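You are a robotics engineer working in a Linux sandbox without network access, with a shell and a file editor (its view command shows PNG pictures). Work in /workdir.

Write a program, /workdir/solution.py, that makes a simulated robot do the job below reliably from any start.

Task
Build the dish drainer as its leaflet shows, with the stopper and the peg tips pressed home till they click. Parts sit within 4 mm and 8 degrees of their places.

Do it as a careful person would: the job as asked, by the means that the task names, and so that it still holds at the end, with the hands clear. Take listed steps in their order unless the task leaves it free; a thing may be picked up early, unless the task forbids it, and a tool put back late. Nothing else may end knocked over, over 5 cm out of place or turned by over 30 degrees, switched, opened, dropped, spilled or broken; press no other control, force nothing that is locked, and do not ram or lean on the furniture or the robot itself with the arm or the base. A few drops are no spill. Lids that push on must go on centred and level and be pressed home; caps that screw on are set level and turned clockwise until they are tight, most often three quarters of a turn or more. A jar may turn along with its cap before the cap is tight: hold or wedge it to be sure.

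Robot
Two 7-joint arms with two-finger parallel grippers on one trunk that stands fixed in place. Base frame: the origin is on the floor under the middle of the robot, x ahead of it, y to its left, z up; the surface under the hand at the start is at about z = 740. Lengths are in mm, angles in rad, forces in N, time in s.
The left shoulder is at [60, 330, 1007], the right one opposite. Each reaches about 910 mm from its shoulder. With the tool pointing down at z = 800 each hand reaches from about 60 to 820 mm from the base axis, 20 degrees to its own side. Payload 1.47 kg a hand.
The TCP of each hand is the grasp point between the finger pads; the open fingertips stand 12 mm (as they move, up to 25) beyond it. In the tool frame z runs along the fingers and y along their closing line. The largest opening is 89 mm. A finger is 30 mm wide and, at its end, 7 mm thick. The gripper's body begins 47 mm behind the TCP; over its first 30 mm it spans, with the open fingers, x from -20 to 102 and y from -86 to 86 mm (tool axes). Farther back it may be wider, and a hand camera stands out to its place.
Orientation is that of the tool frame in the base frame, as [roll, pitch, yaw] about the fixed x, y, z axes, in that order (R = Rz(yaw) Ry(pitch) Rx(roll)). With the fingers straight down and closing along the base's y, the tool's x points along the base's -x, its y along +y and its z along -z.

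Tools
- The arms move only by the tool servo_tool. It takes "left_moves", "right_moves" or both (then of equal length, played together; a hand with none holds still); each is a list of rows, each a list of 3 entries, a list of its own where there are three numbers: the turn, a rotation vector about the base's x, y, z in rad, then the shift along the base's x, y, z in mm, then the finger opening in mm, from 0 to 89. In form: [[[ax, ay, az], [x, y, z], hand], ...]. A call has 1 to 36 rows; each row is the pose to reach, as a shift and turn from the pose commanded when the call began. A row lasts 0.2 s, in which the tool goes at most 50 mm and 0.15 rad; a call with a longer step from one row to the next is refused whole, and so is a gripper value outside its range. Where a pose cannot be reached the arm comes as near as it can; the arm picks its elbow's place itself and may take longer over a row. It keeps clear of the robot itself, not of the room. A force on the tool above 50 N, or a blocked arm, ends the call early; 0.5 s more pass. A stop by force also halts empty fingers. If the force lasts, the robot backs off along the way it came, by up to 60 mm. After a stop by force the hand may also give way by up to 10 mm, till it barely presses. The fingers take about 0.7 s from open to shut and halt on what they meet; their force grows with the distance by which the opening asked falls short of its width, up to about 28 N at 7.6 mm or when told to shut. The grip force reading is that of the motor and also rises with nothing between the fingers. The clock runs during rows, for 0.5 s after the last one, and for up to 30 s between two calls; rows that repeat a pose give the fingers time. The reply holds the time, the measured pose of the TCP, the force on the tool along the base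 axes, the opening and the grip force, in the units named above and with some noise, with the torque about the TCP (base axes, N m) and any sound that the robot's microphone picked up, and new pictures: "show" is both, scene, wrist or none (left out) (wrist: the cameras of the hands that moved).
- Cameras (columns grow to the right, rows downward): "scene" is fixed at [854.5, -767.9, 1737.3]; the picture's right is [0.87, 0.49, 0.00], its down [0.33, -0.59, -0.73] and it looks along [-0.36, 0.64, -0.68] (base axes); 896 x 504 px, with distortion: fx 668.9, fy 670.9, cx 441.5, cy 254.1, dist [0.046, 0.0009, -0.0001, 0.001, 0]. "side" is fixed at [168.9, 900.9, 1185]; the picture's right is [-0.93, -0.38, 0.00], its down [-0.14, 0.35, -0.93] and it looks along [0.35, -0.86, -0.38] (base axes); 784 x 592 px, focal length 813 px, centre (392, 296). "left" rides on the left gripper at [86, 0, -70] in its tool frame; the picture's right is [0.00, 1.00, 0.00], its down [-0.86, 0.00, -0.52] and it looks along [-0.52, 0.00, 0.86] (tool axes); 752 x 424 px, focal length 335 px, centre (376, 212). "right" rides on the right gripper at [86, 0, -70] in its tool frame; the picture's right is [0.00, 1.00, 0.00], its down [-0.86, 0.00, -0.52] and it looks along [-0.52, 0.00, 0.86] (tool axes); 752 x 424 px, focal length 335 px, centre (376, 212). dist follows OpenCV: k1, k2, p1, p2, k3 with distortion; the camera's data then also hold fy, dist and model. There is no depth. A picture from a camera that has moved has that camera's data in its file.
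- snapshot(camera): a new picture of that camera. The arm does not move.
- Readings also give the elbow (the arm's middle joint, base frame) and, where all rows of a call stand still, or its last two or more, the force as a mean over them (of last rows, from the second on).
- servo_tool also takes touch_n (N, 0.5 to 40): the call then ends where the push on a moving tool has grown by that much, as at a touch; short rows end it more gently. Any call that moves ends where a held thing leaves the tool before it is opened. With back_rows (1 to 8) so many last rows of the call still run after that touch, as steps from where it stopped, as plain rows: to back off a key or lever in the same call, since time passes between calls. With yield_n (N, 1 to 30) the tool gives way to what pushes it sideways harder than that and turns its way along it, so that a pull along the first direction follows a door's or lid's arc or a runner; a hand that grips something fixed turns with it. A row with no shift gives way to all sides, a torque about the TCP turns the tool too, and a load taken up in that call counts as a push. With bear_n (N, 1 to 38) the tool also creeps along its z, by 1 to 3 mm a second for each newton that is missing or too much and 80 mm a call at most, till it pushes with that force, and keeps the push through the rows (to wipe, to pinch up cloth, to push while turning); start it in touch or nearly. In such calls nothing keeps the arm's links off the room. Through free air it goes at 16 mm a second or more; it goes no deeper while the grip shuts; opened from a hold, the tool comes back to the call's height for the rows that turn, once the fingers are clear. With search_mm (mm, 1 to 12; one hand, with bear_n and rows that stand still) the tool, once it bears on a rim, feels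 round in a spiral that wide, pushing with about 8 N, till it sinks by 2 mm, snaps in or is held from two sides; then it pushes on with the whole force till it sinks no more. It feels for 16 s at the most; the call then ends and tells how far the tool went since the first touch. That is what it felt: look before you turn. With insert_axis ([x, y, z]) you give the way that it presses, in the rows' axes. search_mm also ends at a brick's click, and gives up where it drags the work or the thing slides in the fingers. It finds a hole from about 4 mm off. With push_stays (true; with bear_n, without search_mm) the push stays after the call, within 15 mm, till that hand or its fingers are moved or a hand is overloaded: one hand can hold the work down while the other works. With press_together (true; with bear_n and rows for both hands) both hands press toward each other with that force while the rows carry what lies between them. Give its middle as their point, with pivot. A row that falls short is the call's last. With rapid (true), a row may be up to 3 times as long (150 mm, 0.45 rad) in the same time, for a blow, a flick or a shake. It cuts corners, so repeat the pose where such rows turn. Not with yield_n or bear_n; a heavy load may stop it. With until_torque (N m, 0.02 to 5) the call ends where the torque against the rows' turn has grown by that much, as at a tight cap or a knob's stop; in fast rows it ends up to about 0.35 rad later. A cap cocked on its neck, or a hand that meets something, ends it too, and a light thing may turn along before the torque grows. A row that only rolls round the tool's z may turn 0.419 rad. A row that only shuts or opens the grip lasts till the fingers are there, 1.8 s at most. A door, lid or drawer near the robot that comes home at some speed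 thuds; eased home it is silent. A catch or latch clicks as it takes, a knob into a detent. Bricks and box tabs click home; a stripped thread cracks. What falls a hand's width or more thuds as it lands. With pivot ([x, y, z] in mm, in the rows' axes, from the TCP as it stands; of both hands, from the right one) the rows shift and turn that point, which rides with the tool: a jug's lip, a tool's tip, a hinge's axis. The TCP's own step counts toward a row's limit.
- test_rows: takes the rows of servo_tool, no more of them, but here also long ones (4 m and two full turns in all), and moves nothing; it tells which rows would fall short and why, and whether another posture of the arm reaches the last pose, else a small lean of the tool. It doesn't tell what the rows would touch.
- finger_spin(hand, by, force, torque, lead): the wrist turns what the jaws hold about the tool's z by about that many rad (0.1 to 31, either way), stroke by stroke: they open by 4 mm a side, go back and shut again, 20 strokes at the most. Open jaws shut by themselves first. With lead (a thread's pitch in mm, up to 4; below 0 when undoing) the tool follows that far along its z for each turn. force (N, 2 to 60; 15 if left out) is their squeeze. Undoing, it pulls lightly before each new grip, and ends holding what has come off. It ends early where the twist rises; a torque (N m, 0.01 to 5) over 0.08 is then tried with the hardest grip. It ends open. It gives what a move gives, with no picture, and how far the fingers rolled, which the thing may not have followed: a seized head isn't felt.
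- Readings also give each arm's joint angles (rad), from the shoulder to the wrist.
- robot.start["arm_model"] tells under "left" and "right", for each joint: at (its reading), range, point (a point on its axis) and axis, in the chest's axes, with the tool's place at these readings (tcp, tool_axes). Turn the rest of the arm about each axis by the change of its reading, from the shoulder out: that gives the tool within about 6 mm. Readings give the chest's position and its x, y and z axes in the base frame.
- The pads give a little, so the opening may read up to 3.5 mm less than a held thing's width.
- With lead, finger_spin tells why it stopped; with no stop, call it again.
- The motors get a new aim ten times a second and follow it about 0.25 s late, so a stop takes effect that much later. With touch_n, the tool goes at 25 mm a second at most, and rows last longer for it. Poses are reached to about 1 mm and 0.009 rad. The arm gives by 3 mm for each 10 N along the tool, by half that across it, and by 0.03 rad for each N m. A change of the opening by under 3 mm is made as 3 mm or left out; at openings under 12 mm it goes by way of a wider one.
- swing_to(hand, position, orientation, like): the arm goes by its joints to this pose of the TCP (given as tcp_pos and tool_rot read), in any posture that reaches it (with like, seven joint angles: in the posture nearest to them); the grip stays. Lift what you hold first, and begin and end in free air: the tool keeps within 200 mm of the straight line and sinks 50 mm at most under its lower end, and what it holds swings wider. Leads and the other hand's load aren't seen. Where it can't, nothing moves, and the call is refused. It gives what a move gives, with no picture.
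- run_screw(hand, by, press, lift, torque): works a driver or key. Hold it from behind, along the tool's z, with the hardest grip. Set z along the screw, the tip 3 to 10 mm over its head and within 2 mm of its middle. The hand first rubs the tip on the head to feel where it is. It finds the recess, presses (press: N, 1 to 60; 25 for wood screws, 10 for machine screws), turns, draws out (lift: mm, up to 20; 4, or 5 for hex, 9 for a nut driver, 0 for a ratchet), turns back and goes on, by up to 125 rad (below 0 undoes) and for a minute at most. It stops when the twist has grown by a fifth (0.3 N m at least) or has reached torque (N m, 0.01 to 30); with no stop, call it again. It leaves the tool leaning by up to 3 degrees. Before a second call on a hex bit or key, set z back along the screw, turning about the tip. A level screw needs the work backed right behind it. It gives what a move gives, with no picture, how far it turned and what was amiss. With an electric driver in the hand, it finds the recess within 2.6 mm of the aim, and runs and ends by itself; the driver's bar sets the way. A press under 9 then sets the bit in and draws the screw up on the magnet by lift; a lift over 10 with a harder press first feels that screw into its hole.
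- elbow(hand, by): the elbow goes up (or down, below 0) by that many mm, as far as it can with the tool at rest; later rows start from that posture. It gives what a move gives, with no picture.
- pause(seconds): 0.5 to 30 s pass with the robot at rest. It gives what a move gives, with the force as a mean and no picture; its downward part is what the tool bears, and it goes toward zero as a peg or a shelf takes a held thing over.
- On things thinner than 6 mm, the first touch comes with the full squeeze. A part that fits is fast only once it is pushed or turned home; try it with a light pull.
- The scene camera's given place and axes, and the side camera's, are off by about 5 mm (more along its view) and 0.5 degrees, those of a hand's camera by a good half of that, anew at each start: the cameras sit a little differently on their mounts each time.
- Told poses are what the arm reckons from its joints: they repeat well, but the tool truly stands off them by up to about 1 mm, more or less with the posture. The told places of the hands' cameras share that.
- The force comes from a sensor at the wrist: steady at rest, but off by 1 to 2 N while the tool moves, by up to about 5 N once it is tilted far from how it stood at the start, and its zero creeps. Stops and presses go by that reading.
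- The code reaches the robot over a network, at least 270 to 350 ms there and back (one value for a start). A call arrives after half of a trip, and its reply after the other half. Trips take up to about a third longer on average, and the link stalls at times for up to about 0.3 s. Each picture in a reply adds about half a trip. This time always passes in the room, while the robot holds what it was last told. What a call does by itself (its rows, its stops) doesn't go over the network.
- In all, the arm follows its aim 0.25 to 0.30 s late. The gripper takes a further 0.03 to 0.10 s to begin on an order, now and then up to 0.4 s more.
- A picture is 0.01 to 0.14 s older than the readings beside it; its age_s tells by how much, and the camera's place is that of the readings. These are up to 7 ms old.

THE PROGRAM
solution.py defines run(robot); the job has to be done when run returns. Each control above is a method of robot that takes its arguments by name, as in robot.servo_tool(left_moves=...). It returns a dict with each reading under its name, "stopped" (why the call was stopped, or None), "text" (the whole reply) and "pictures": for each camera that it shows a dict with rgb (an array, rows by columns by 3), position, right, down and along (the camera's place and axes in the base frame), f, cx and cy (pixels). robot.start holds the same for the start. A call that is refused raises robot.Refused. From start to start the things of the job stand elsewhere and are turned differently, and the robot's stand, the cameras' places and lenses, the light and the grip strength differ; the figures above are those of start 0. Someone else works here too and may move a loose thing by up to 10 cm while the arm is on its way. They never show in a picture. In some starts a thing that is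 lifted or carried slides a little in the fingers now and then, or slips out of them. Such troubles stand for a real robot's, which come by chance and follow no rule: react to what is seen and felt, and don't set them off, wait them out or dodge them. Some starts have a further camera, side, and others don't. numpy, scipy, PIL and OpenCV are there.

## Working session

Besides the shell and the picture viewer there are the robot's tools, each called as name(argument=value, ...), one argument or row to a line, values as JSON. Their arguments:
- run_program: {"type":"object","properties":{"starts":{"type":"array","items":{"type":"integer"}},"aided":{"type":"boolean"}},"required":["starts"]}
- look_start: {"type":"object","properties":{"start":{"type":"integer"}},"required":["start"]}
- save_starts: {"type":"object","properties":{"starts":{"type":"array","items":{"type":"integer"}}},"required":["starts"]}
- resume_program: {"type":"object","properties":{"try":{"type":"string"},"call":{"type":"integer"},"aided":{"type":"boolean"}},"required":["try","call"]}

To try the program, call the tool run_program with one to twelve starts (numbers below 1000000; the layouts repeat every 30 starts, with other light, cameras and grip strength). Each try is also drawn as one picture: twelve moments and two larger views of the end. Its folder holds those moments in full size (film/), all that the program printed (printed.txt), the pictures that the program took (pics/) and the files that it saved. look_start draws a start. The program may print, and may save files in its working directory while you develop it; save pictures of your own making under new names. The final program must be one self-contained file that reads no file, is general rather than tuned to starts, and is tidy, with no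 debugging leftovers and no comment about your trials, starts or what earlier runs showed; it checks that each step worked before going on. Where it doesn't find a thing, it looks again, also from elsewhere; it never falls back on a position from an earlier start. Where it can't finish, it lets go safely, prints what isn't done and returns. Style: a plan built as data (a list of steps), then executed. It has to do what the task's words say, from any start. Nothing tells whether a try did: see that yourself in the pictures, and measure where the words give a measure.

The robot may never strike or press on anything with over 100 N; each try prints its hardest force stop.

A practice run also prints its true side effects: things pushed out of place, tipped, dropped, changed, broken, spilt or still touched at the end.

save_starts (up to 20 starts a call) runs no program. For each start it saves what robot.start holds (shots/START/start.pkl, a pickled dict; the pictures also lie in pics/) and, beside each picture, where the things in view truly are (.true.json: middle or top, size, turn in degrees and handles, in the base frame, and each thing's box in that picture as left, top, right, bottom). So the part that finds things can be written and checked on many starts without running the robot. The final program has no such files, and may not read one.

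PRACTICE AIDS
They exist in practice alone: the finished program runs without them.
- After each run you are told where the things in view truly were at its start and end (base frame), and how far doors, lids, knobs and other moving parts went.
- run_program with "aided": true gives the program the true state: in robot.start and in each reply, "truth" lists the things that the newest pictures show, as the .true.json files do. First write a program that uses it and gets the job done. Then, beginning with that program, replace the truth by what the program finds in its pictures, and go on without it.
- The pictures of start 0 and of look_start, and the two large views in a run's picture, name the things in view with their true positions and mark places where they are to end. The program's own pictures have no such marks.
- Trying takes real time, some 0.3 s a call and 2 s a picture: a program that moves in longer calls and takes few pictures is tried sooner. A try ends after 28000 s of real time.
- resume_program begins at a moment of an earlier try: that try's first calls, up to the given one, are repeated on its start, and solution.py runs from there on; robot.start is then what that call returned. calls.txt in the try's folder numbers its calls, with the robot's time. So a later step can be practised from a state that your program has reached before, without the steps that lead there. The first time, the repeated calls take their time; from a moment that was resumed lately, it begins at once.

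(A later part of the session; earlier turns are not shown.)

```bash
cd /workdir; cat src/40_hand.py src/50_plan.py src/60_room.py
```

```text
# ---------------------------------------------------------------- the hands

class Trouble(Exception):
    """Something did not go as planned."""


def heading_of(tool):
    """The way a tool's camera side faces, from its closing line."""
    return math.atan2(tool[0, 1], -tool[1, 1])


def raised(T, by):
    return shift(z=by) @ T


class Hand:
    """An arm with its gripper and camera. T is the measured pose of its tool, aim the commanded one."""

    def __init__(self, robot, name, side):
        self.robot, self.name, self.side = robot, name, side
        start = robot.start
        self.shoulder = np.add(start["chest position"], start["arm_model"][name]["point"][0])
        self.heard, self.other = "", None
        self.read(start)
        self.aim, self.asked = self.T, min(self.opening, 89.0)
        camera = start["pictures"][name]
        axes = Rotation.from_matrix(np.array([camera["right"], camera["down"], camera["along"]]).T)
        self.mount = inverse(self.T) @ pose(camera["position"], axes.as_matrix())
        self.home = upright(*self.shoulder + (250, 215 * side, 10), 40 * DEG * side) @ FINGERS_DOWN

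    def read(self, reply):
        def reading(name):
            return np.array(reply[f"{self.name}_{name}"], float)

        self.T = pose(reading("tcp_pos"), Rotation.from_euler("xyz", reading("tool_rot")).as_matrix())
        self.opening, self.force = float(reading("opening")), reading("ft_force")
        self.elbow, joints = reading("elbow"), reading("joint angles")
        forearm = self.wrist(self.T) - self.elbow
        self.wound = max(abs(joints[0]), abs(joints[2])) > 1.45
        rough = math.atan2(forearm[1], forearm[0]) + self.side * joints[6]
        self.heading = rough + wrap(heading_of(self.T) - rough)
        self.heard += " " + str(reply.get("heard", ""))

    def boxes(self):
        return ([box.moved(self.T) for box in finger_boxes(self.opening) + body_boxes(self.opening)]
                + [Box.along(self.wrist(self.T), self.elbow, 55)])

    @staticmethod
    def wrist(tool):
        return apply(tool, (0, 0, -247))

    def facing(self, point):
        x, y, _ = point - self.shoulder
        return math.atan2(y, x)

    def bearing(self, tool):
        return self.facing(self.wrist(tool))

    def spin(self, tool):
        """How far the wrist is wound from its middle."""
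        return wrap(heading_of(tool) - self.bearing(tool))

    def reach(self, tool):
        """How far the arm is from being stretched, and from being folded up."""
        x, y, z = apply(inverse(tool), self.shoulder) + (0, 0, 247)
        span = math.hypot(math.hypot(x, y) - 76, z)
        return 644 - span, span - 235

    def within_reach(self, tool):
        """The nearest pose at the same height that the arm reaches with ease."""
        for _ in range(60):
            far, near = self.reach(tool)
            if min(far, near) > 8:
                break
            tool = shift(*unit((tool[:3, 3] - self.shoulder) * (1, 1, 0)) * math.copysign(5, far - near)) @ tool
        return tool

    def leg(self, start, heading, end):
        """The pose as a function of the share of the way, and the turn in all. The wrist never winds past its end."""
        swing = wrap(heading_of(end) - heading)
        if abs(swing) > 0.3:
            swing = self.bearing(end) + self.spin(end) - heading
        lean = rotvec(inverse(start) @ turn(z=-swing) @ end)

        def at(share):
            rotation = (turn(z=share * swing) @ start @ turn(*share * lean))[:3, :3]
            return pose(start[:3, 3] + share * (end[:3, 3] - start[:3, 3]), rotation)

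        return at, swing, abs(swing) + norm(lean)

    def poses(self, waypoints, step, start=None):
        """Poses along the waypoints, at most step apart: a list for each leg."""
        here, heading = (self.aim, self.heading) if start is None else (start, self.bearing(start) + self.spin(start))
        legs = []
        for there in waypoints:
            at, swing, angle = self.leg(here, heading, there)
            n = 1 + int((norm(there[:3, 3] - here[:3, 3]) + 110 * angle) / step)
            legs.append([at((k + 1) / n) for k in range(n)])
            here, heading = there, heading + swing
        return legs

    def rows(self, poses):
        return [[rotvec(T @ inverse(self.aim)).tolist(), (T[:3, 3] - self.aim[:3, 3]).tolist(), self.asked] for T in poses]

    def can_follow(self, waypoints):
        poses = sum(self.poses(waypoints, 200), [])
        rows, last = self.rows(poses), np.zeros(3)
        for row in rows:
            axis = unit(np.array(row[0]))
            last = row[0] + axis * 2 * math.pi * round((last - row[0]) @ axis / (2 * math.pi))
            row[0] = last.tolist()
        return "fall short" not in self.robot.test_rows(**{f"{self.name}_moves": rows[:36]})["text"]

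    def play(self, poses, **options):
        """One call of the servo. Tells whether it ran to its end."""
        reply = self.robot.servo_tool(**{f"{self.name}_moves": self.rows(poses)}, **options)
        self.read(reply)
        off = untwist(inverse(poses[-1]) @ self.T)
        if reply["stopped"] or "bear_n" in options or norm(off[:3]) > 3 or norm(off[3:]) > 0.03:
            self.aim = self.T
        else:
            self.aim = poses[-1] @ twist(0.2 * off) if norm(self.force) < 3 else poses[-1]
        return not reply["stopped"]

    def is_at(self, target):
        return norm(self.T[:3, 3] - target[:3, 3]) < 4 and norm(rotvec(inverse(target) @ self.T)) < 0.04

    def move(self, target, step=45.0):
        """Go straight to a pose through free air, easing in and out."""
        for _ in range(2):
            at, _, angle = self.leg(self.aim, self.heading, target)
            distance = norm(target[:3, 3] - self.aim[:3, 3])
            calls = 1 + int(max(angle / 2.8, distance / (21 * step)))
            n = 1 + int(1.5 * max(distance / step, angle / 0.14) / calls)
            shares = np.minimum(np.arange(1, n + 2) / n, 1)
            for k in range(calls):
                if not self.play([at((k + s * s * (3 - 2 * s)) / calls) for s in shares]):
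                    raise Trouble(f"the {self.name} hand was stopped on its way")
            if self.is_at(target):
                return
        raise Trouble(f"the {self.name} hand fell short of its aim")

    def feel(self, target, force, step=4.0):
        """Go slowly to a pose. Tells whether it got there without meeting this force."""
        at = self.leg(self.aim, self.heading, target)[0]
        n = min(36, 1 + int(norm(target[:3, 3] - self.aim[:3, 3]) / step))
        return self.play([at((k + 1) / n) for k in range(n)], touch_n=force)

    def press(self, force, **options):
        """Bear straight down with this force, and ease off again."""
        self.play([self.aim] * 7, bear_n=force, insert_axis=[0, 0, -1], **options)

    def grip(self, opening, at=None):
        self.asked = float(min(max(opening, 0), 89))
        self.play([self.aim if at is None else at] * 4)

    def look(self):
        return View(self, self.robot.snapshot(camera=self.name)["pictures"][self.name])

    def viewpoint(self, target, distance, heading=0.0, tilt=0.0):
        """The tool pose from which the camera looks straight at a point."""
        tool = turn(z=heading) @ turn(y=-tilt) @ FINGERS_DOWN
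        return shift(*target - apply(tool @ self.mount, (0, 0, distance))) @ tool

    def unwind(self):
        """At home, take the posture from which the most is in reach."""
        reply = self.robot.swing_to(hand=self.name, position=self.home[:3, 3].tolist(), like=[-0.7, -0.3, 0, 2.15, 0, 1.25, 0],
                                    orientation=Rotation.from_matrix(self.home[:3, :3]).as_euler("xyz").tolist())
        self.read(reply)
        self.aim = self.home

    def clearance(self, tool, opening, cloud, load=()):
        """The least distance between a cloud of points and the hand, its load and its forearm at this pose."""
        local = apply(inverse(tool), cloud)
        boxes = finger_boxes(opening) + body_boxes(opening) + list(load)
        ahead = max(box.T[2, 3] + norm(box.half) for box in boxes)
        near = local[(np.abs(local[:, :2]) < 160).all(axis=1) & (local[:, 2] < ahead + 30)]
        gap = min([40.0] + [box.distance(near).min() for box in boxes if len(near)])
        wrist = self.wrist(tool)
        high, arm = cloud[cloud[:, 2] > min(wrist[2], self.shoulder[2]) - 110] - wrist, self.shoulder - wrist
        if len(high):
            along = np.clip(high @ arm / (arm @ arm), 0, 1)
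            gap = min(gap, np.linalg.norm(high - along[:, None] * arm, axis=1).min() - 65)
        return float(gap)


# ---------------------------------------------------------------- the plan

@dataclass(eq=False)
class Step:
    """Put a part at its place on the tray. It meets its seat entry above that; on lists the steps it rests on."""
    words: str
    kind: Kind
    place: np.ndarray
    entry: float
    on: tuple = ()
    press: float = 12.0
    clicks: bool = False


STOPPER_STEP = Step("stopper in the drain", STOPPER, upright(*DRAIN, 5.5), 4.7, press=30, clicks=True)
RAIL_STEPS = tuple(Step(f"rail {k + 1} on its pins", RAIL, upright(RAIL_X, y, FLOOR), 14) for k, y in enumerate((RAIL_Y, -RAIL_Y)))
HOOP_STEPS = tuple(Step(f"hoop {k + 1} in the rails", HOOP, upright(RAIL_X + x, 0, FLOOR, math.pi / 2), 20, RAIL_STEPS)
                   for k, x in enumerate(HOLES))
HOLDER_STEP = Step("cutlery holder in its seat", HOLDER, upright(*SEAT, FLOOR, math.pi / 2), 9.5)
DIVIDER_STEPS = tuple(Step(f"divider {k + 1} in the holder", DIVIDER, HOLDER_STEP.place @ upright(x, 0, 4.3, math.pi / 2), 96, (HOLDER_STEP,))
                      for k, x in enumerate((18, -18)))
PEG_STEPS = tuple(Step(f"peg {k + 1} in its socket", PEG, upright(*p, FLOOR), 23) for k, p in enumerate(SOCKETS))
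TIP_STEPS = tuple(Step(f"tip {k + 1} on its peg", TIP, peg.place @ shift(z=102), 13, (peg,), press=30, clicks=True)
                  for k, peg in enumerate(PEG_STEPS))

PLAN = [STOPPER_STEP, *RAIL_STEPS, *HOOP_STEPS, HOLDER_STEP, *DIVIDER_STEPS, *PEG_STEPS, *TIP_STEPS]


# ---------------------------------------------------------------- what stands where, and the ways between

WORK_AREA = (170, -540), (970, 570)
STOCK = [(RAIL, 2), (HOLDER, 1), (HOOP_RACK, 1), (PEG_BLOCK, 1), (STOPPER, 1), (TIP, 3)]


def doubt(across, height=0.3, lean=0.0, yaw=0.0):
    """The doubt about a standing thing's pose, from mm and degrees."""
    return np.array([across, across, height, lean * DEG, lean * DEG, yaw * DEG])


def level(T):
    """The pose stood upright."""
    return upright(*T[:3, 3], yaw_of(T))


@dataclass
class Handling:
    """How a part gets to its place: pick and place are its turns about its own axis at either end."""
    hand: Hand
    grasp: Grasp
    pick: np.ndarray
    place: np.ndarray
    cost: float


class Room:
    def __init__(self):
        self.things, self.shunned = [], []

    def boxes(self, *without):
        return [box for thing in self.things if thing not in without for box in thing.boxes()]

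    def cloud(self, *without):
        return np.vstack([apply(thing.T, thing.kind.skin) for thing in self.things if thing not in without])

    def all(self, kind):
        return [thing for thing in self.things if thing.kind is kind]

    def is_vacant(self, kind, T, *without):
        points = apply(T, kind.skin[::1 + len(kind.skin) // 400])
        return all(box.distance(points).min() > -1.5 for box in self.boxes(*without))

    def refresh(self, thing, views, sigma, frame=None):
        """Measure a thing anew. Tells whether it is about where it was."""
        sigma = sigma * (1, 1, 1, 1, 1, bool(thing.kind.folds) or frame is not None)
        found = fit(thing.kind, thing.T, views, sigma, frame, self.boxes(thing))
        if found.proves(thing.kind):
            thing.T = found.T
        return found.proves(thing.kind)

    def carried_by(self, host):
        return [thing for thing in self.things if thing.host is host]

    def sightings(self, kind, survey, yaws, without, leniency):
        """Yields the poses at which the survey shows a thing of this kind that is not known yet, the clearest first."""
        sigma, hiding = doubt(3, yaw=2 if kind.folds else 0), self.boxes(*without)
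        likely = (T for T in islice(survey.search(kind, yaws=yaws), 80) if self.is_vacant(kind, T, *without))
        for _ in range(4):
            fits = [fit(kind, T, survey.views, sigma, hiding=hiding) for T in islice(likely, 6)]
            for found in sorted(fits, key=lambda f: -f.support * f.count / (f.count + 20)):
                if found.proves(kind, leniency) and self.is_vacant(kind, found.T, *without):
                    yield found.T

    def locate(self, thing, survey, yaws=None, leniency=1.0):
        """Find a thing in a survey; a rack counts only if its parts are seen in it. Tells whether it was found."""
        kind, parts = thing.kind, self.carried_by(thing)

        def fullness(T):
            hiding = [box.moved(T) for box in kind.solids]
            return np.mean([fit(part.kind, T @ part.local, survey.views, doubt(1, lean=1), hiding=hiding).support for part in parts])

        for T in self.sightings(kind, survey, yaws, [thing] + parts, leniency):
            if kind in RACKED and parts:
                score, T = max(((fullness(T @ half), T @ half) for half in kind.turns()), key=lambda pair: pair[0])
                if score < 0.3:
                    continue
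            thing.T = T
            return True
        return False

    def spot(self, kind, survey, yaws=None, leniency=1.0):
        """Add one more thing of a kind, if the survey shows it."""
        thing = Thing(kind, pose())
        family = [thing] + [Thing(k, local, thing) for k, local in RACKED.get(kind, ())]
        self.things += family
        if self.locate(thing, survey, yaws, leniency):
            return thing
        del self.things[-len(family):]
        return None

    def strain(self, hand, tool, lift):
        """What it costs the arm to be at this pose and to rise from it."""
        (far, near), (far_up, near_up) = hand.reach(tool), hand.reach(raised(tool, lift))
        ease, spin = min(far, near, far_up, near_up), abs(hand.spin(tool))
        if ease < 0 or spin > 130 * DEG:
            return math.inf
        shunned = sum(5 for other, T in self.shunned if other is hand and norm(untwist(inverse(T) @ tool) / (40, 40, 40, .5, .5, .5)) < 1)
        across = max(0, -hand.side * tool[1, 3] - 60) / 100
        return (spin / 1.3) ** 2 + max(0, 40 - ease) / 15 + max(0, -hand.reach(raised(tool, lift + 90))[0]) / 30 + across + shunned

    def best_turn(self, hand, kind, grasp, T, lift, cloud, limit):
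        """The cheapest of a thing's like poses for this grasp, and its cost."""
        best = limit, None
        options = [(self.strain(hand, level(T) @ half @ grasp.tool, lift), half) for half in kind.turns()]
        for cost, half in sorted(options, key=lambda option: option[0]):
            if cost >= best[0]:
                break
            tool = level(T) @ half @ grasp.tool
            gap = min(hand.clearance(raised(tool, up), grasp.opening, cloud) for up in (0, lift / 2, lift))
            cost += 12 / min(gap, 12) - 1 if gap > 1 else 12 - gap
            if gap > -2.5 and cost < best[0]:
                best = cost, half
        return best

    def handling(self, hands, thing, goal, entry):
        """The cheapest way to take a thing and put it at its goal."""
        best, kind, cloud = Handling(None, None, None, None, 40.0), thing.kind, self.cloud(thing)
        for grasp in sorted(kind.grasps, key=lambda g: g.cost):
            for hand in hands:
                cost, pick = self.best_turn(hand, kind, grasp, thing.T, lift_of(kind, grasp), cloud, best.cost - grasp.cost)
                if pick is not None:
                    more, place = self.best_turn(hand, kind, grasp, goal, max(entry + 25, lift_of(kind, grasp)), cloud,
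                                                 best.cost - grasp.cost - cost)
                    if place is not None:
                        best = Handling(hand, grasp, pick, place, grasp.cost + cost + more)
        if best.hand is None:
            raise Trouble(f"no grasp of the {kind.name} is in reach and clear")
        return best

    def route(self, hand, start, target, opening, load=None, held=None):
        """Waypoints from start to target, up, across and down, as low as is safe. load is held at that pose in the tool."""
        cloud = np.vstack([self.cloud(load)] + [box.skin(25) for box in hand.other.boxes()])
        boxes = [box.moved(held) for box in load.kind.solids] if load else []
        lowest = np.vstack([box.skin(300) for box in boxes + finger_boxes(opening)])

        def free(start, way, least):
            return all(min(hand.reach(T)) >= -3 and hand.clearance(T, opening, cloud, boxes) >= least
                       for leg in hand.poses(way, 20, start) for T in leg)

        def climb(T, height):
            least = min(10, hand.clearance(T, opening, cloud, boxes) - 1.5)
            for aside in [np.zeros(3), *circle(40, 0, n=8), *circle(90, 0, n=8)]:
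                low = shift(*aside) @ T
                way = [low, hand.within_reach(raised(low, height - T[2, 3]))]
                if free(T, way, least) and hand.clearance(way[1], opening, cloud, boxes) >= 20:
                    return way
            return None

        base = max(max(T[2, 3], T[2, 3] + TABLE_Z + 60 - apply(T, lowest)[:, 2].min()) for T in (start, target))
        for height in base + np.arange(0, 260, 25):
            up, down = climb(start, height), climb(target, height)
            for pull in (0, 80, 160, -80) if up and down else ():
                middle = hand.poses([down[1]], 5, up[1])[0]
                across = [shift(x=-pull) @ middle[len(middle) // 2], down[1]] if pull else [down[1]]
                if free(up[1], across, 20):
                    way = [start] + up + across + [down[0], target]
                    return [b for a, b in zip(way, way[1:]) if not np.allclose(a, b, atol=1e-3)]
        raise Trouble(f"there is no free way for the {hand.name} hand")


def lift_of(kind, grasp):
    """How far the hand rises to clear a thing, or to draw it out of its rack."""
    return max(kind.height - grasp.floor + 10, 34)
```

```bash
cd /workdir; cat src/70_job.py; cat debug_tail.py; cat lib.py ed.py sm.sh lg.sh
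```

```text
# ---------------------------------------------------------------- the job

class Job:
    def __init__(self, robot):
        self.robot = robot
        self.hands = left, right = Hand(robot, "left", 1), Hand(robot, "right", -1)
        left.other, right.other = right, left
        self.room, self.tray, self.placed = Room(), None, {}

    def load(self, hand):
        return next(iter(self.room.carried_by(hand)), None)

    def way(self, hand, target):
        if not self.tray:
            return [target]
        load = self.load(hand)
        return self.room.route(hand, hand.aim, target, max(hand.opening, hand.asked), load, load and load.local)

    def park(self, hand):
        if not hand.is_at(hand.home):
            for waypoint in self.way(hand, hand.home):
                hand.move(waypoint)
            hand.unwind()

    def travel(self, hand, target):
        if not self.load(hand.other):
            self.park(hand.other)
        if hand.wound and not self.load(hand):
            self.park(hand)
        way = self.way(hand, target)
        if way and not hand.can_follow(way):
            self.park(hand)
            way = self.way(hand, target)
        for waypoint in way:
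            hand.move(waypoint)

    def can_travel(self, hand, target):
        try:
            return min(hand.reach(target)) > 0 and hand.can_follow(self.way(hand, target))
        except Trouble:
            return False

    def look_at(self, hand, point, distance, heading=0.0, tilt=0.0):
        self.travel(hand, hand.within_reach(hand.viewpoint(point, distance, heading, tilt * DEG)))
        return hand.look()

    def survey(self):
        room, views = self.room, []
        for hand in self.hands:
            hand.asked = 14.0
            self.park(hand)
        for hand in self.hands:
            for x, y, distance, tilt in ((400, 370, 400, 31), (400, 150, 400, 31), (700, 130, 430, 51), (700, 340, 430, 51)):
                views.append(self.look_at(hand, (x, y * hand.side, TABLE_Z), distance, 0, tilt))
        self.tray = room.spot(TRAY, Survey(views, *WORK_AREA), np.arange(-125, -55, 1.0) * DEG, leniency=1.6)
        for hand in self.hands[::-1]:
            views += self.calibrate(hand, views)
        behind = apply(self.tray.T, (0, 200, 0))[:2]
        room.spot(LEAFLET, Survey(views, behind - (130, 230), behind + (260, 230)), yaw_of(self.tray.T) + np.arange(-30, 30, 1.0) * DEG)
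        survey = Survey(views, *WORK_AREA)
        for kind, wanted in STOCK:
            for _ in range(wanted):
                room.spot(kind, survey)

    def calibrate(self, hand, earlier):
        middle = self.tray.T[:3, 3]
        views = [self.look_at(hand, middle, distance, hand.facing(middle) + hand.side * spin * DEG, tilt)
                 for distance, spin, tilt in ((310, -95, 0), (300, -30, 25), (310, 95, 0), (330, 20, 55))]
        self.tray.T = fit(TRAY, self.tray.T, views + [view for view in earlier if view.hand is hand], doubt(5, 1, 0.1, 1),
                          mount_sigma=(3, 3, 3, 0.006, 0.006, 0.006)).T
        return views

    def follow_tray(self, view):
        seen = fit(TRAY, self.tray.T, [view], doubt(1, 0.2, yaw=0.2), hiding=self.room.boxes(self.tray))
        if seen.count >= 100 and seen.support >= 0.6:
            self.tray.T = seen.T

    def view_from_aside(self, hand, point):
        """A list with a picture of a point at a hand, taken along its closing line by the other hand; empty if none can be had."""
        other = hand.other
        tools = {(distance / 100 + abs(abs(a) - 90) / 45): other.viewpoint(point, distance, heading_of(hand.T) + a * DEG, -20 * DEG)
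                 for distance in (320, 391, 462) for a in (-120, -75, -50, 51, 76, 121)}
        costs = {key + self.room.strain(other, tool, 0): tool for key, tool in tools.items()}
        for cost in sorted(cost for cost in costs if cost < math.inf):
            if self.can_travel(other, costs[cost]):
                self.travel(other, costs[cost])
                view = other.look()
                seen = fit(TRAY, self.tray.T, [view], doubt(1.5, 0.5, yaw=0.3), hiding=self.room.boxes(self.tray))
                if seen.proves(TRAY):
                    view.tool = self.tray.T @ inverse(seen.T) @ view.tool
                self.park(other)
                return [view]
        return []

    def goal(self, step):
        """The place of a step's part, going by the parts that it rests on."""
        nominal = self.tray.T @ step.place
        offs = [untwist(inverse(nominal) @ self.placed[under].T @ inverse(under.place) @ step.place) for under in step.on]
        return nominal @ twist(np.mean(offs, axis=0)) if offs else nominal

    def search(self, thing):
        """Look for a thing around the place where it was. Tells whether it was found."""
        middle, views = np.r_[thing.T[:2, 3], TABLE_Z], []
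        hand = min(self.hands, key=lambda h: norm(h.shoulder - middle))
        for spin, tilt in ((0, 31), (60, 8), (-60, 8), (20, 52)):
            views.append(self.look_at(hand, middle, 350, hand.facing(middle) + hand.side * spin * DEG, tilt))
            if len(views) > 2 and self.room.locate(thing, Survey(views, middle[:2] - 260, middle[:2] + 260)):
                return True
        return False

    def carry_out(self, step):
        for _ in range(4):
            loose = [thing for thing in self.room.all(step.kind) if thing not in self.placed.values() and thing.host is not self.tray]
            if not loose or any(under not in self.placed for under in step.on):
                return
            thing, attempt = min(loose, key=lambda t: t.T[0, 3]), None
            try:
                attempt = Attempt(self, step, thing)
                attempt.pick()
                attempt.put()
                attempt.let_go()
                self.placed[step] = thing
                return
            except Trouble as trouble:
                print("  TROUBLE", trouble)
                if attempt is None:
                    return
                self.recover(attempt)

    def recover(self, attempt):
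        thing, hand, grasp = attempt.thing, attempt.hand, attempt.grasp
        self.robot.snapshot(camera="scene")
        hand.look()
        if thing.host is hand:
            hand.grip(hand.asked)
            if attempt.holds():
                raise RuntimeError("still held")
            thing.attach(None)
        hand.grip(grasp.opening)
        hand.move(hand.within_reach(raised(hand.aim, attempt.lift)))
        if thing.host is self.tray:
            raise RuntimeError("on the tray")
        if not self.search(thing.host or thing):
            print("  LOST", thing.kind.name)
            self.room.things.remove(thing)


NUDGES = sorted(product(1.3 * np.arange(-3, 4), 1.3 * np.arange(-2, 3), 1.6 * np.arange(-2, 3)),
                key=lambda n: n[0] ** 2 + 1.5 * n[1] ** 2 + 0.5 * n[2] ** 2)[:15]
SETTLING = np.array([0.8, 0.5, 0.8, 0.1 * DEG, 0.7 * DEG, 0.1 * DEG])


class Attempt:
    """One go at bringing a part to its place."""

    def __init__(self, job, step, thing):
        self.job, self.room, self.step, self.thing = job, job.room, step, thing
        handling = self.room.handling(job.hands, thing, job.goal(step), step.entry)
        self.hand, self.grasp, self.turn = handling.hand, handling.grasp, handling.place
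        self.lift, self.held, self.least_ends = lift_of(step.kind, self.grasp), inverse(self.grasp.tool), 0.45 if step.kind.small else 0.6
        thing.T = thing.T @ handling.pick
        print("  pick", self.hand.name, [g is self.grasp for g in step.kind.grasps].index(True), round(handling.cost, 1), round(math.degrees(heading_of(self.on_part()))))

    def on_part(self):
        """The tool's pose for the grasp."""
        T = self.thing.T
        return pose((T @ self.grasp.tool)[:3, 3], (level(T) @ self.grasp.tool)[:3, :3])

    def over_goal(self, height):
        """The tool's pose that holds the part so high over its place."""
        return raised(self.job.goal(self.step) @ self.turn @ inverse(self.thing.local), height)

    def height(self):
        return self.thing.T[2, 3] - self.job.goal(self.step)[2, 3]

    def holds(self):
        return max(self.grasp.width - 4.5, 1.2) < self.hand.opening < self.grasp.width + 1.5

    def confirm(self):
        thing, views = self.thing, [self.hand.look()]
        if thing.host:
            there = self.room.refresh(thing.host, views, doubt(1, yaw=0.3))
            there |= self.room.refresh(thing, views, doubt(0.4, lean=0.5, yaw=0.5))
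        else:
            before = thing.T
            there = self.room.refresh(thing, views, doubt(2, yaw=1.5)) and norm(untwist(inverse(before) @ thing.T) / doubt(3, 3, 3, 2)) < 1
        if not there:
            raise Trouble(f"the {thing.kind.name} is not where it was")

    def pick(self):
        hand, thing = self.hand, self.thing
        hand.asked = self.grasp.opening
        self.job.travel(hand, hand.within_reach(raised(self.on_part(), max(self.lift, 60))))
        self.confirm()
        hand.move(raised(self.on_part(), self.lift))
        if not hand.feel(self.on_part(), 6):
            raise Trouble("the fingers met something")
        self.confirm()
        hand.grip(self.grasp.width - 12, level(thing.T) @ self.grasp.tool)
        print("  gripped", hand.opening, hand.force)
        if not self.holds():
            raise Trouble(f"the fingers did not close on the {thing.kind.name}")
        thing.host, thing.local = hand, self.held
        if not hand.feel(raised(hand.aim, self.lift), 15):
            raise Trouble(f"the {thing.kind.name} does not come free")
        self.check_hold()

    def check_hold(self):
        if not self.holds():
            raise Trouble(f"the {self.thing.kind.name} has left the fingers")

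    def measure(self):
        """Look at the part and its place. Tells whether it still sits in the fingers as it did."""
        thing, view = self.thing, self.hand.look()
        self.check_hold()
        self.job.follow_tray(view)
        for under in self.step.on:
            self.room.refresh(self.job.placed[under], [view], doubt(0.3, 0.3, 0.3, 0.2))
        seen = fit(thing.kind, view.tool @ self.held, [view], SETTLING, view.tool, self.room.boxes(thing))
        thing.T = seen.T
        return seen.ends >= self.least_ends and norm(untwist(thing.local @ inverse(self.held)) / SETTLING) < 2.2

    def measure_afresh(self):
        """Find how a part that has slid sits now, with the help of the other hand's camera."""
        hand, thing, kind = self.hand, self.thing, self.thing.kind
        hand.feel(hand.within_reach(raised(hand.aim, max(0, self.step.entry + 45 - self.height()))), 15)
        aside = [] if kind.small else self.job.view_from_aside(hand, apply(thing.T, (0, 0, 0.3 * kind.height)))
        own = hand.look()
        self.check_hold()
        frame, hiding = upright(*own.tool[:3, 3], heading_of(own.tool)), self.room.boxes(thing)
        gripped = inverse(frame) @ own.tool @ inverse(self.grasp.tool)
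        fits = [fit(kind, frame @ shift(z=-down) @ turn(y=swing * DEG) @ gripped, [own] + aside,
                    SETTLING * ((0.6, 1, 4, 1, 1, 1) if kind.small else (2, 1, 4, 2, 3.5, 2)), frame, hiding)
                for down in range(0, 25, 6) for swing in ([0] if kind.small else range(-20, 21, 5))]
        best = max(fits, key=lambda f: f.support + f.ends / 2 - norm(untwist(inverse(frame) @ f.T @ inverse(gripped)) / SETTLING) / 400)
        if not best.proves(kind):
            raise Trouble(f"it is not clear how the {kind.name} sits in the fingers")
        thing.T = best.T
        print("  afresh", len(aside), (untwist(thing.local @ self.grasp.tool) * (1, 1, 1, 57.3, 57.3, 57.3)).round(1), round(best.support, 2), round(best.ends, 2))
        self.held = thing.local
        self.least_ends = min(self.least_ends, 0.6 * fit(kind, thing.T, [own], SETTLING, own.tool, hiding).ends)

    def line_up(self):
        """Bring the part close over its place. Tells whether it sits in the fingers as believed."""
        entry, heading = self.step.entry, heading_of(self.over_goal(0))
        back = 15 if self.step.kind.small else 0
        self.job.travel(self.hand, shift(-back * math.cos(heading), -back * math.sin(heading)) @ self.over_goal(entry + 25))
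        return self.measure() and self.hand.feel(self.over_goal(entry + 3), 3) | (self.height() < entry + 5) and self.measure()

    def enter(self, nudges):
        """Lower the part gently, at one nudge after the other. Tells whether it went in."""
        hand, step = self.hand, self.step
        length = step.kind.skin[:, :2].max()
        for ahead, aside, swing in nudges if step.kind.folds else nudges[:1]:
            near = upright(*self.job.goal(step)[:3, 3], heading_of(hand.T)) @ shift(x=length)
            nudge = near @ upright(ahead, aside, 0, swing / (2 * length)) @ inverse(near)
            hand.move(nudge @ self.over_goal(max(self.height(), step.entry + 2.5)))
            free = hand.feel(nudge @ self.over_goal(step.entry - 5), 3, step=1)
            print("  probe", free, round(self.height() - step.entry, 1), hand.force, (inverse(self.job.goal(self.step)) @ self.thing.T)[:2, 3].round(1))
            if not step.kind.folds and len(nudges) > 1 and self.height() > step.entry - 2:
                hand.press(step.press, search_mm=5)
                print("  searched", round(self.height() - step.entry, 1), hand.force, (inverse(self.job.goal(self.step)) @ self.thing.T)[:2, 3].round(1))
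            self.check_hold()
            if self.height() < step.entry - 2:
                return True
            if self.height() > step.entry + 3:
                return False
            hand.move(raised(hand.aim, 3))
        return False

    def seat(self):
        """Push the part home. Tells whether it got there."""
        hand, step = self.hand, self.step
        if "snap" not in hand.heard:
            hand.feel(raised(hand.aim, -self.height() - 6), 8, step=3)
            print("  touch at", round(self.height(), 1), hand.force, (inverse(self.job.goal(step)) @ self.thing.T)[:2, 3].round(1))
        for force in (step.press, 1.25 * step.press):
            if "snap" in hand.heard if step.clicks else abs(self.height()) < 2.5:
                return True
            hand.press(force)
            print("  pressed to", round(self.height(), 1), hand.force, hand.heard)
        seen = self.room.refresh(self.thing, [hand.look()], SETTLING * (1, 1, 4, 1, 3, 1), hand.T)
        print("  seen at", round(self.height(), 1))
        return step.clicks and "snap" in hand.heard or seen and abs(self.height()) < 2.5

    def put(self):
        self.hand.heard = ""
        for go in range(4):
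            if go:
                self.measure_afresh()
            if self.line_up() and self.enter(NUDGES if go else NUDGES[:1]) and self.seat():
                return
        raise Trouble(f"the {self.step.kind.name} does not go home")

    def let_go(self):
        hand, thing = self.hand, self.thing
        hand.grip(self.grasp.opening)
        thing.attach(self.job.tray)
        thing.T = self.job.goal(self.step)
        hand.move(raised(hand.aim, self.lift))
        seen = self.room.refresh(thing, [hand.look()], doubt(0.7, 1.5, 1, 1))
        off = untwist(inverse(self.job.tray.T @ self.step.place) @ thing.T)
        print("  rests" if seen else "  UNSEEN", off[:3].round(1), np.degrees(off[3:]).round(1))


def run(robot):
    job = Job(robot)
    job.survey()
    for step in PLAN:
        print(step.words)
        job.carry_out(step)
    for hand in job.hands:
        job.park(hand)
    print("DONE")


# ---- debugging tail
import pickle, time, traceback, sys
np.set_printoptions(suppress=True, precision=2, linewidth=200)
def xyy(T): return np.r_[T[:3,3],np.degrees(yaw_of(T)),np.degrees(lean_of(T))].round(1)
LOG=[]; STATE={}
import builtins
LINES=[]
def print(*a,**k):
    LINES.append(' '.join(str(x) for x in a))

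class Logged:
    def __init__(self, robot): self.r=robot; self.start=robot.start; self.Refused=robot.Refused; self.n=0
    def __getattr__(self, name):
        f=getattr(self.r,name)
        def call(**k):
            self.n+=1; STATE['n']=self.n
            r=f(**k); LOG.append((name,k,{a:({c:{x:y for x,y in p.items() if x!='rgb'} for c,p in b.items()} if a=='pictures' else b) for a,b in r.items()}))
            if r.get('truth'): STATE['truth']=r['truth']
            if r.get('stopped') and 'as much as was asked' not in r['stopped']: print('      #%d STOP: %s'%(self.n,r['stopped'][:160]))
            if name=='test_rows' and 'fall short' in r['text']: print('      #%d TEST %s'%(self.n,r['text'][:200]))
            for l in r['text'].split('\n'):
                if l.startswith(('sound','heard')) or 'click' in l or 'thud' in l: print('      #%d %s'%(self.n,l[:200]))
            return r
        return call
_fit=fit
def fit(kind,T,views,sigma,frame=None,hiding=(),mount_sigma=None):
    f=_fit(kind,T,views,sigma,frame,hiding,mount_sigma)
    if len(views)<4 or mount_sigma is not None:
        d=untwist(inverse(T)@f.T)
        who=[sys._getframe(k).f_code.co_name for k in (1,2,3)]; who='<'.join(w for w in who if w!='refresh')
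        print('    #%d fit %-9s %s d=%s %s sup %.2f e %.2f n %d %s'%(STATE['n'],kind.name,xyy(f.T),d[:3].round(1),np.degrees(d[3:]).round(1),f.support,f.ends,f.count,who))
        FITS.append((STATE['n'],kind.name,T,f.T,f.support,f.count,np.array(sigma),frame,[(b.T,b.half) for b in hiding],[(v.n,v.hand.name,v.tool,v.opening,v.hand.mount) for v in views],who))
    return f
FITS=[]; NOTES=[]
_vi=View.__init__
def _view_init(self,hand,picture):
    _vi(self,hand,picture); self.n=STATE['n']; self.opening=hand.opening; VIEWS.append((self.n,hand.name,hand.T,hand.opening,hand.mount))
View.__init__=_view_init
VIEWS=[]
_ji=Job.__init__
def _job_init(self,robot):
    _ji(self,robot); STATE['job']=self; STATE['mount0']=[h.mount for h in self.hands]
Job.__init__=_job_init
_sv=Job.survey
def _survey(self):
    try: _sv(self)
    finally:
        for t in self.room.things:
            if t.host is None: print('  found',t.kind.name,xyy(t.T))
        for h,m in zip(self.hands,STATE['mount0']): print('  mount',untwist(inverse(m)@h.mount)*(1,1,1,1e3,1e3,1e3))
        STATE['things']=[(t.kind.name,t.T) for t in self.room.things]; STATE['mounts']=[h.mount for h in self.hands]
Job.survey=_survey
_run=run
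def run(robot):
    t=time.process_time()
    try: _run(Logged(robot))
    except Exception as e: STATE['end']=repr(e); print(traceback.format_exc())
    finally:
        print('cpu',round(time.process_time()-t,1),'calls',STATE.get('n'))
        open('out.txt','w').write('\n'.join(LINES)+'\n'); builtins.print(STATE.get('end') or '',*LINES[-1:],'undone',[s.words[:9] for s in PLAN if s not in STATE['job'].placed][:4],sum('TROUBLE' in l for l in LINES),'troubles')
        pickle.dump(dict(notes=NOTES,log=LOG,fits=FITS,views=VIEWS,things=STATE.get('things'),mounts=STATE.get('mounts'),start={k:v for k,v in robot.start.items() if k!='pictures'}),open('log.pkl','wb'))
import glob,time,pickle,sys
for f in sorted(glob.glob('/workdir/src/[0-8]*.py')): exec(compile(open(f).read(),f,'exec'))
from mont import mont
np.set_printoptions(suppress=True,precision=2,linewidth=170)
def xyy(T): return np.r_[T[:3,3],np.degrees(yaw_of(T)),np.degrees(lean_of(T))].round(1)
def draw(view,items,centre=None,scale=1,size=None,gamma=1,hiding=()):
    w,h=size or (int(752*scale),int(424*scale)); u,v=view.project(np.array(centre,float))[0] if centre is not None else (376,212)
    M=np.array([[scale,0,w/2-scale*(u-.5)],[0,scale,h/2-scale*(v-.5)]])
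    im=cv2.warpAffine(np.clip(view.rgb[...,::-1],0,255).astype(np.uint8),M,(w,h),flags=cv2.INTER_CUBIC); im=(255*(im/255.)**gamma).astype(np.uint8)
    for kind,T in items:
        for looks,X,n,t in view.samples(kind,T,list(hiding)):
            for p in (view.project(X)[0]-(u,v))*scale+(w/2,h/2): cv2.circle(im,(int(p[0]*16),int(p[1]*16)),12,(0,255,0) if kind.name not in('tip','divider') else (255,0,255),-1,cv2.LINE_AA,4)
    return im
class Hh:
    def boxes(s): return []
class Run:
    def __init__(s,d):
        if not d.startswith('runs'): d=sorted(glob.glob('/workdir/runs/'+d))[-1]
        s.d=d; s.__dict__.update(pickle.load(open(d+'/log.pkl','rb')))
        s.hands={n:Hh() for n in('left','right')}
        for k,(n,h) in enumerate(s.hands.items()): h.name=n; h.other=Hh(); h.mount=s.mounts[k] if s.mounts else None
        s.by={v[0]:v for v in s.views}
        files=sorted((f for f in glob.glob(d+'/pics/*.png') if '/000_' not in f and ('left' in f or 'right' in f)),key=lambda f:int(f.split('/')[-1].split('_')[0]))[-len(s.views):]; s.files={v[0]:f for v,f in zip(s.views,files)}
    def view(s,n):
        _,name,T,op,m=s.by[n]; h=s.hands[name]; h.T=T; h.opening=op
        p=dict(s.log[n-1][2]['pictures'][name]); p['rgb']=cv2.imread(s.files[n])[...,::-1]
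        o='left' if name=='right' else 'right'; r=next(l[2] for l in s.log[n-1::-1] if o+'_tcp_pos' in l[2])
        g=Hand.__new__(Hand); g.name=o; g.side=1; g.heard=''; g.read(r); h.other=g
        v=View(h,p); v.n=n; return v
    def survey_views(s): return [s.view(v[0]) for v in s.views[:16]]
KINDS={k.name:k for k in (TRAY,STOPPER,RAIL,HOOP,HOLDER,DIVIDER,PEG,TIP,HOOP_RACK,PEG_BLOCK,LEAFLET)}
def sub(f,a,b,n=1):
    f='/workdir/src/'+f if '/' not in f else f
    s=open(f).read(); assert a in s,(f,a); open(f,'w').write(s.replace(a,b,n))
def cut(f,a,b,new):
    f='/workdir/src/'+f if '/' not in f else f
    s=open(f).read(); i=s.index(a); j=s.index(b,i) if b else len(s); open(f,'w').write(s[:i]+new+s[j:])
#!/bin/bash
# events of each try, in short
for d in /workdir/runs/$1; do echo "== ${d##*/}: $(awk '/^[a-z]/{s=$1 $2} /TROUBLE|afresh [0-9]|LOST|UNSEEN|searched|STOP|thud|INJECT|Error|NOTE/{ $1=$1; sub(/stopped in row.*hand\): /,""); sub(/; the commanded.*/,""); printf "%s%s | ", (s!=p? "[" s "] ":""), substr($0,1,90); p=s}' $d/out.txt | sed 's/  */ /g')"; done
#!/bin/bash
# lg.sh run 'from pattern' lines [nofit]
f=$(ls -d /workdir/runs/$1 | tail -1)/out.txt
if [ -n "$4" ]; then grep -v '^ *File\|^ *~\|^    [a-z]\| fit ' $f; else grep -v '^ *File\|^ *~\|^    [a-z]' $f; fi | grep -A$3 -m1 "$2" | sed 's/  */ /g' | cut -c1-190
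```

View /workdir/start0/pics/000_scene.png

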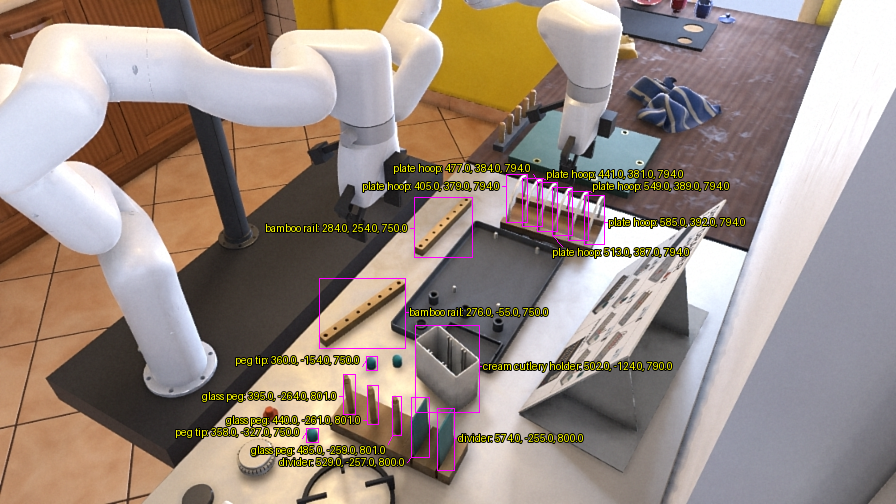

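```bash
cd /workdir; cat exp5.py; cat exp4.py; cat t8.py; cat mont.py; ls runs | tail -30; ./sm.sh '018*'
```

```text
# drop parts on purpose and record the search views
RND=np.random.default_rng(int(abs(hash(time.time()))%1e6))
_put=Attempt.put; DROPPED=[]
def _dput(self):
    job=self.job; odd=job.tray.T[1,3]<40
    steps=[STOPPER_STEP,RAIL_STEPS[1],RAIL_STEPS[1],HOLDER_STEP,PEG_STEPS[1],PEG_STEPS[1],TIP_STEPS[0],TIP_STEPS[0]] if odd else [HOOP_STEPS[0],HOOP_STEPS[2],HOOP_STEPS[3],DIVIDER_STEPS[0],DIVIDER_STEPS[0],PEG_STEPS[1],TIP_STEPS[0],TIP_STEPS[1]]
    if DROPPED.count(self.step)>=steps.count(self.step): return _put(self)
    DROPPED.append(self.step); hand=self.hand
    way=job.way(hand,self.over_goal(self.step.entry+25))
    hand.move(way[0]); poses=sum(hand.poses(way[1:-1],40),[])[:30]; k=int(RND.integers(0,max(1,len(poses)-2)))
    rows=hand.rows((poses+poses[-1:]*3)[:k+3])
    for r in rows[k:]: r[2]=min(89.,self.grasp.width+25)
    hand.asked=rows[-1][2]
    hand.read(job.robot.servo_tool(**{hand.name+'_moves':rows})); hand.aim=hand.T
    print('  INJECT drop',k,len(poses)); raise Trouble('dropped')
Attempt.put=_dput
def _search(self,thing):
    middle=np.r_[thing.T[:2,3],TABLE_Z]; hand=min(self.hands,key=lambda h:norm(h.shoulder-middle)); self.room.things.remove(thing); ns=[]; hand.asked=14.
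    for spin,tilt in ((0,31),(60,8),(-60,8),(20,55)):
        ns.append(self.look_at(hand,middle,350,hand.facing(middle)+hand.side*spin*DEG,tilt).n)
    NOTES.append((thing.kind.name,thing.T,ns,[(t.kind.name,t.T) for t in self.room.things])); self.room.things.append(thing)
    return False
Job.search=_search
def run(robot):
    job=Job(robot); L,Rr=job.hands
    for h in job.hands: h.asked=20.; job.park(h)
    lie=turn(x=90*DEG)   # part frame -> lying frame: part y up, part z along -y
    def A(x,z,closing,w,flip):
        # straight down on the lying part at part point (x,0,z)
        T=shift(x,-z,-2)@turn(z=(closing+flip)*DEG)@FINGERS_DOWN@shift(z=-fingertip(w))
        return inverse(lie)@T
    cases=[('hoop',[A(-50,25,90,6,f) for f in(0,180)],HOOP.grasps[0].tool),
           ('peg',[A(0,25,90,12,0)],PEG.grasps[0].tool),
           ('divider',[A(0,25,90,48,0)],DIVIDER.grasps[0].tool),
           ('rail',[A(-60,10,180,20,0)],RAIL.grasps[8].tool)]
    for name,As,B in cases:
        for a in As:
            best=None
            for be,ga,sp in product((0,25,50),(-30,0,30),(30,45,60)):
                W=shift(450,0,950)@turn(z=ga*DEG)@turn(y=-be*DEG)
                dA,dB=np.array([0,-math.sin(sp*DEG),-math.cos(sp*DEG)]),np.array([0,math.cos(sp*DEG),-math.sin(sp*DEG)])
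                Rm=Rotation.align_vectors([dA,dB],[a[:3,2],B[:3,2]])[0].as_matrix()
                M=W@pose(rotation=Rm)@shift(*-(a[:3,3]+B[:3,3])/2)
                c=job.room.strain(L,M@a,0)+job.room.strain(Rr,M@B,0)+abs(sp-45)/30
                if best is None or c<best[0]: best=c,M,(be,ga,sp)
            c,M,par=best
            cloud=np.vstack([b.moved(M@a).skin(8) for b in finger_boxes(20)+body_boxes(20)])
            gap=min(b.moved(M@B).distance(cloud).min() for b in finger_boxes(20)+body_boxes(20))
            out=[name,round(c,1),par,'gap',round(gap),'spins',round(L.spin(M@a)/DEG),round(Rr.spin(M@B)/DEG)]
            try:
                out.append(L.can_follow([M@a])); L.move(M@a)
                out.append(Rr.can_follow([M@B@shift(z=-90)])); Rr.move(M@B@shift(z=-90))
                t=robot.test_rows(right_moves=Rr.rows([M@B@shift(z=-z) for z in (60,40,20,0)]))['text']; out.append(t[:170])
                Rr.feel(M@B,5); out.append(untwist(inverse(M@B)@Rr.T)[:3].round(0)); robot.snapshot(camera='scene'); robot.snapshot(camera='right')
                Rr.move(M@B@shift(z=-90))
            except Trouble as e: out.append(e)
            builtins.print(*out)
            for h in (Rr,L):
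                try: job.park(h)
                except Trouble as e: builtins.print(e); h.unwind()
from lib import *
# t8 run:n ... : draw the best multi-view fit logged at call n
ims=[]
for a in sys.argv[1:]:
    d,n=a.split(':'); R=Run(d)
    fs=[f for f in R.fits if f[0]==int(n) and f[1] not in('tray',)]; m=max(len(f[9]) for f in fs); f=max((f for f in fs if len(f[9])==m),key=lambda f:f[4])
    for vn,hn,tool,op,m in f[9]:
        v=R.view(vn); v.tool=tool
        k=KINDS[f[1]]; c=apply(f[3],(0,0,k.height*.4)); z=v.project(c)[1]
        ims.append(draw(v,[(k,f[3])],c,min(4,z/335*330/max(k.height*1.4,60)),(310,340),hiding=[Box(a,b) for a,b in f[8]]))
        cv2.putText(ims[-1],a,(3,14),0,0.5,(0,255,255),1)
mont(ims,cols=4)
import sys,cv2,numpy as np
def mont(files,out='view/m.png',cols=2,scale=1.0,rot=False):
    ims=[cv2.imread(f) if isinstance(f,str) else f for f in files]
    if rot: ims=[np.ascontiguousarray(i[::-1,::-1]) for i in ims]
    ims=[cv2.resize(i,None,fx=scale,fy=scale,interpolation=cv2.INTER_CUBIC if scale>1 else cv2.INTER_AREA) for i in ims]
    for i,f in zip(ims,files):
        if isinstance(f,str): cv2.putText(i,f.split('/')[-1][:-4],(3,14),0,0.5,(0,255,255),1)
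    h=max(i.shape[0] for i in ims); w=max(i.shape[1] for i in ims)
    rows=(len(ims)+cols-1)//cols
    M=np.zeros((rows*h,cols*w,3),np.uint8)
    for k,i in enumerate(ims): M[k//cols*h:k//cols*h+i.shape[0],k%cols*w:k%cols*w+i.shape[1]]=i
    cv2.imwrite(out,M)
if __name__=='__main__':
    mont(sys.argv[3:],cols=int(sys.argv[1]),scale=float(sys.argv[2]))
012_start2
012_start3
012_start8
012_start9
013_start1
014_start1
014_start10
014_start11
014_start12
014_start13
014_start2
014_start3
014_start9
015_start12
015_start9
016_start12
016_start9
017_start22
018_start14
018_start15
018_start16
018_start17
018_start18
018_start19
019_start0
020_start14
020_start15
020_start17
020_start19
020_start22
== 018_start14: [cutleryholder] afresh 1 [ 0.1 -0.9 -1.1 -0.2 -0.2 -0.1] 0.51 0.8 | 
== 018_start15: [cutleryholder] afresh 1 [-1. -0.4 1.6 -0.2 0.1 -0.1] 0.63 0.77 | 
== 018_start16: [stopperin] TROUBLE the stopper is not where it was | TROUBLE the stopper is not where it was | TROUBLE the stopper is not where it was | TROUBLE the stopper is not where it was | [hoop6] afresh 1 [-1.1 0. 7.2 0.1 3.2 0.4] 0.61 0.67 | afresh 1 [-0.3 0.1 -0.1 0.3 1.8 0.3] 0.65 0.8 | [cutleryholder] afresh 1 [ 1.1 -1.2 -1.7 -0.3 -0.3 -0. ] 0.62 0.87 | afresh 1 [ 1.1 -1.2 -1.7 -0.4 -0.3 -0. ] 0.59 0.88 | afresh 1 [ 1.2 -1.2 -1.8 -0.4 -0.3 -0. ] 0.61 0.85 | TROUBLE the holder does not go home | raise RuntimeError("still held") | RuntimeError: still held | 
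== 018_start17: [rail1] afresh 0 [ 0.1 0.3 -0.8 -0. -0.1 0. ] 0.78 0.87 | [hoop3] afresh 1 [-2.4 0.1 10.7 0.3 2.7 0.1] 0.8 0.94 | [hoop4] afresh 1 [-0.2 0.2 0.8 0. 0.6 0. ] 0.8 0.95 | [divider1] afresh 0 [-0.9 -0. 0.7 -0.1 0.4 0. ] 0.96 0.97 | 
== 018_start18: [cutleryholder] afresh 1 [ 0.5 -0.2 0.5 0. -0.3 -0.1] 0.67 0.84 | [divider2] afresh 0 [-2.1 0. 3.8 -0. 1. -0.2] 0.95 0.98 | afresh 0 [-0.5 -0.1 -0.5 -0.1 0.9 -0.2] 0.95 0.98 | [tip1] TROUBLE the tip is not where it was | 
== 018_start19: [stopperin] afresh 0 [ 0.2 -0. 0. 0. 0.2 -0. ] 0.84 0.89 | [rail1] #123 STOP: the held thing left the tool | TROUBLE the left hand was stopped on its way | #156 STOP: the held thing left the tool | #156 heard: thud | TROUBLE the right hand was stopped on its way | [rail2] TROUBLE the rail is not where it was | afresh 1 [ 1.5 -0.1 -3.5 -0. -0. 0.1] 0.92 0.92 | [hoop2] afresh 1 [-2.1 0.1 11.7 0. 1.6 -0.1] 0.7 0.72 | [hoop3] #334 STOP: the held thing left the tool | TROUBLE the left hand was stopped on its way | LOST hoop | afresh 1 [-1.1 -0.1 1.7 0. 7.3 0. ] 0.72 0.77 | [peg1] afresh 1 [ 1.2 -0.4 -0.4 -0.2 -0.6 -0. ] 0.75 0.76 | 
```

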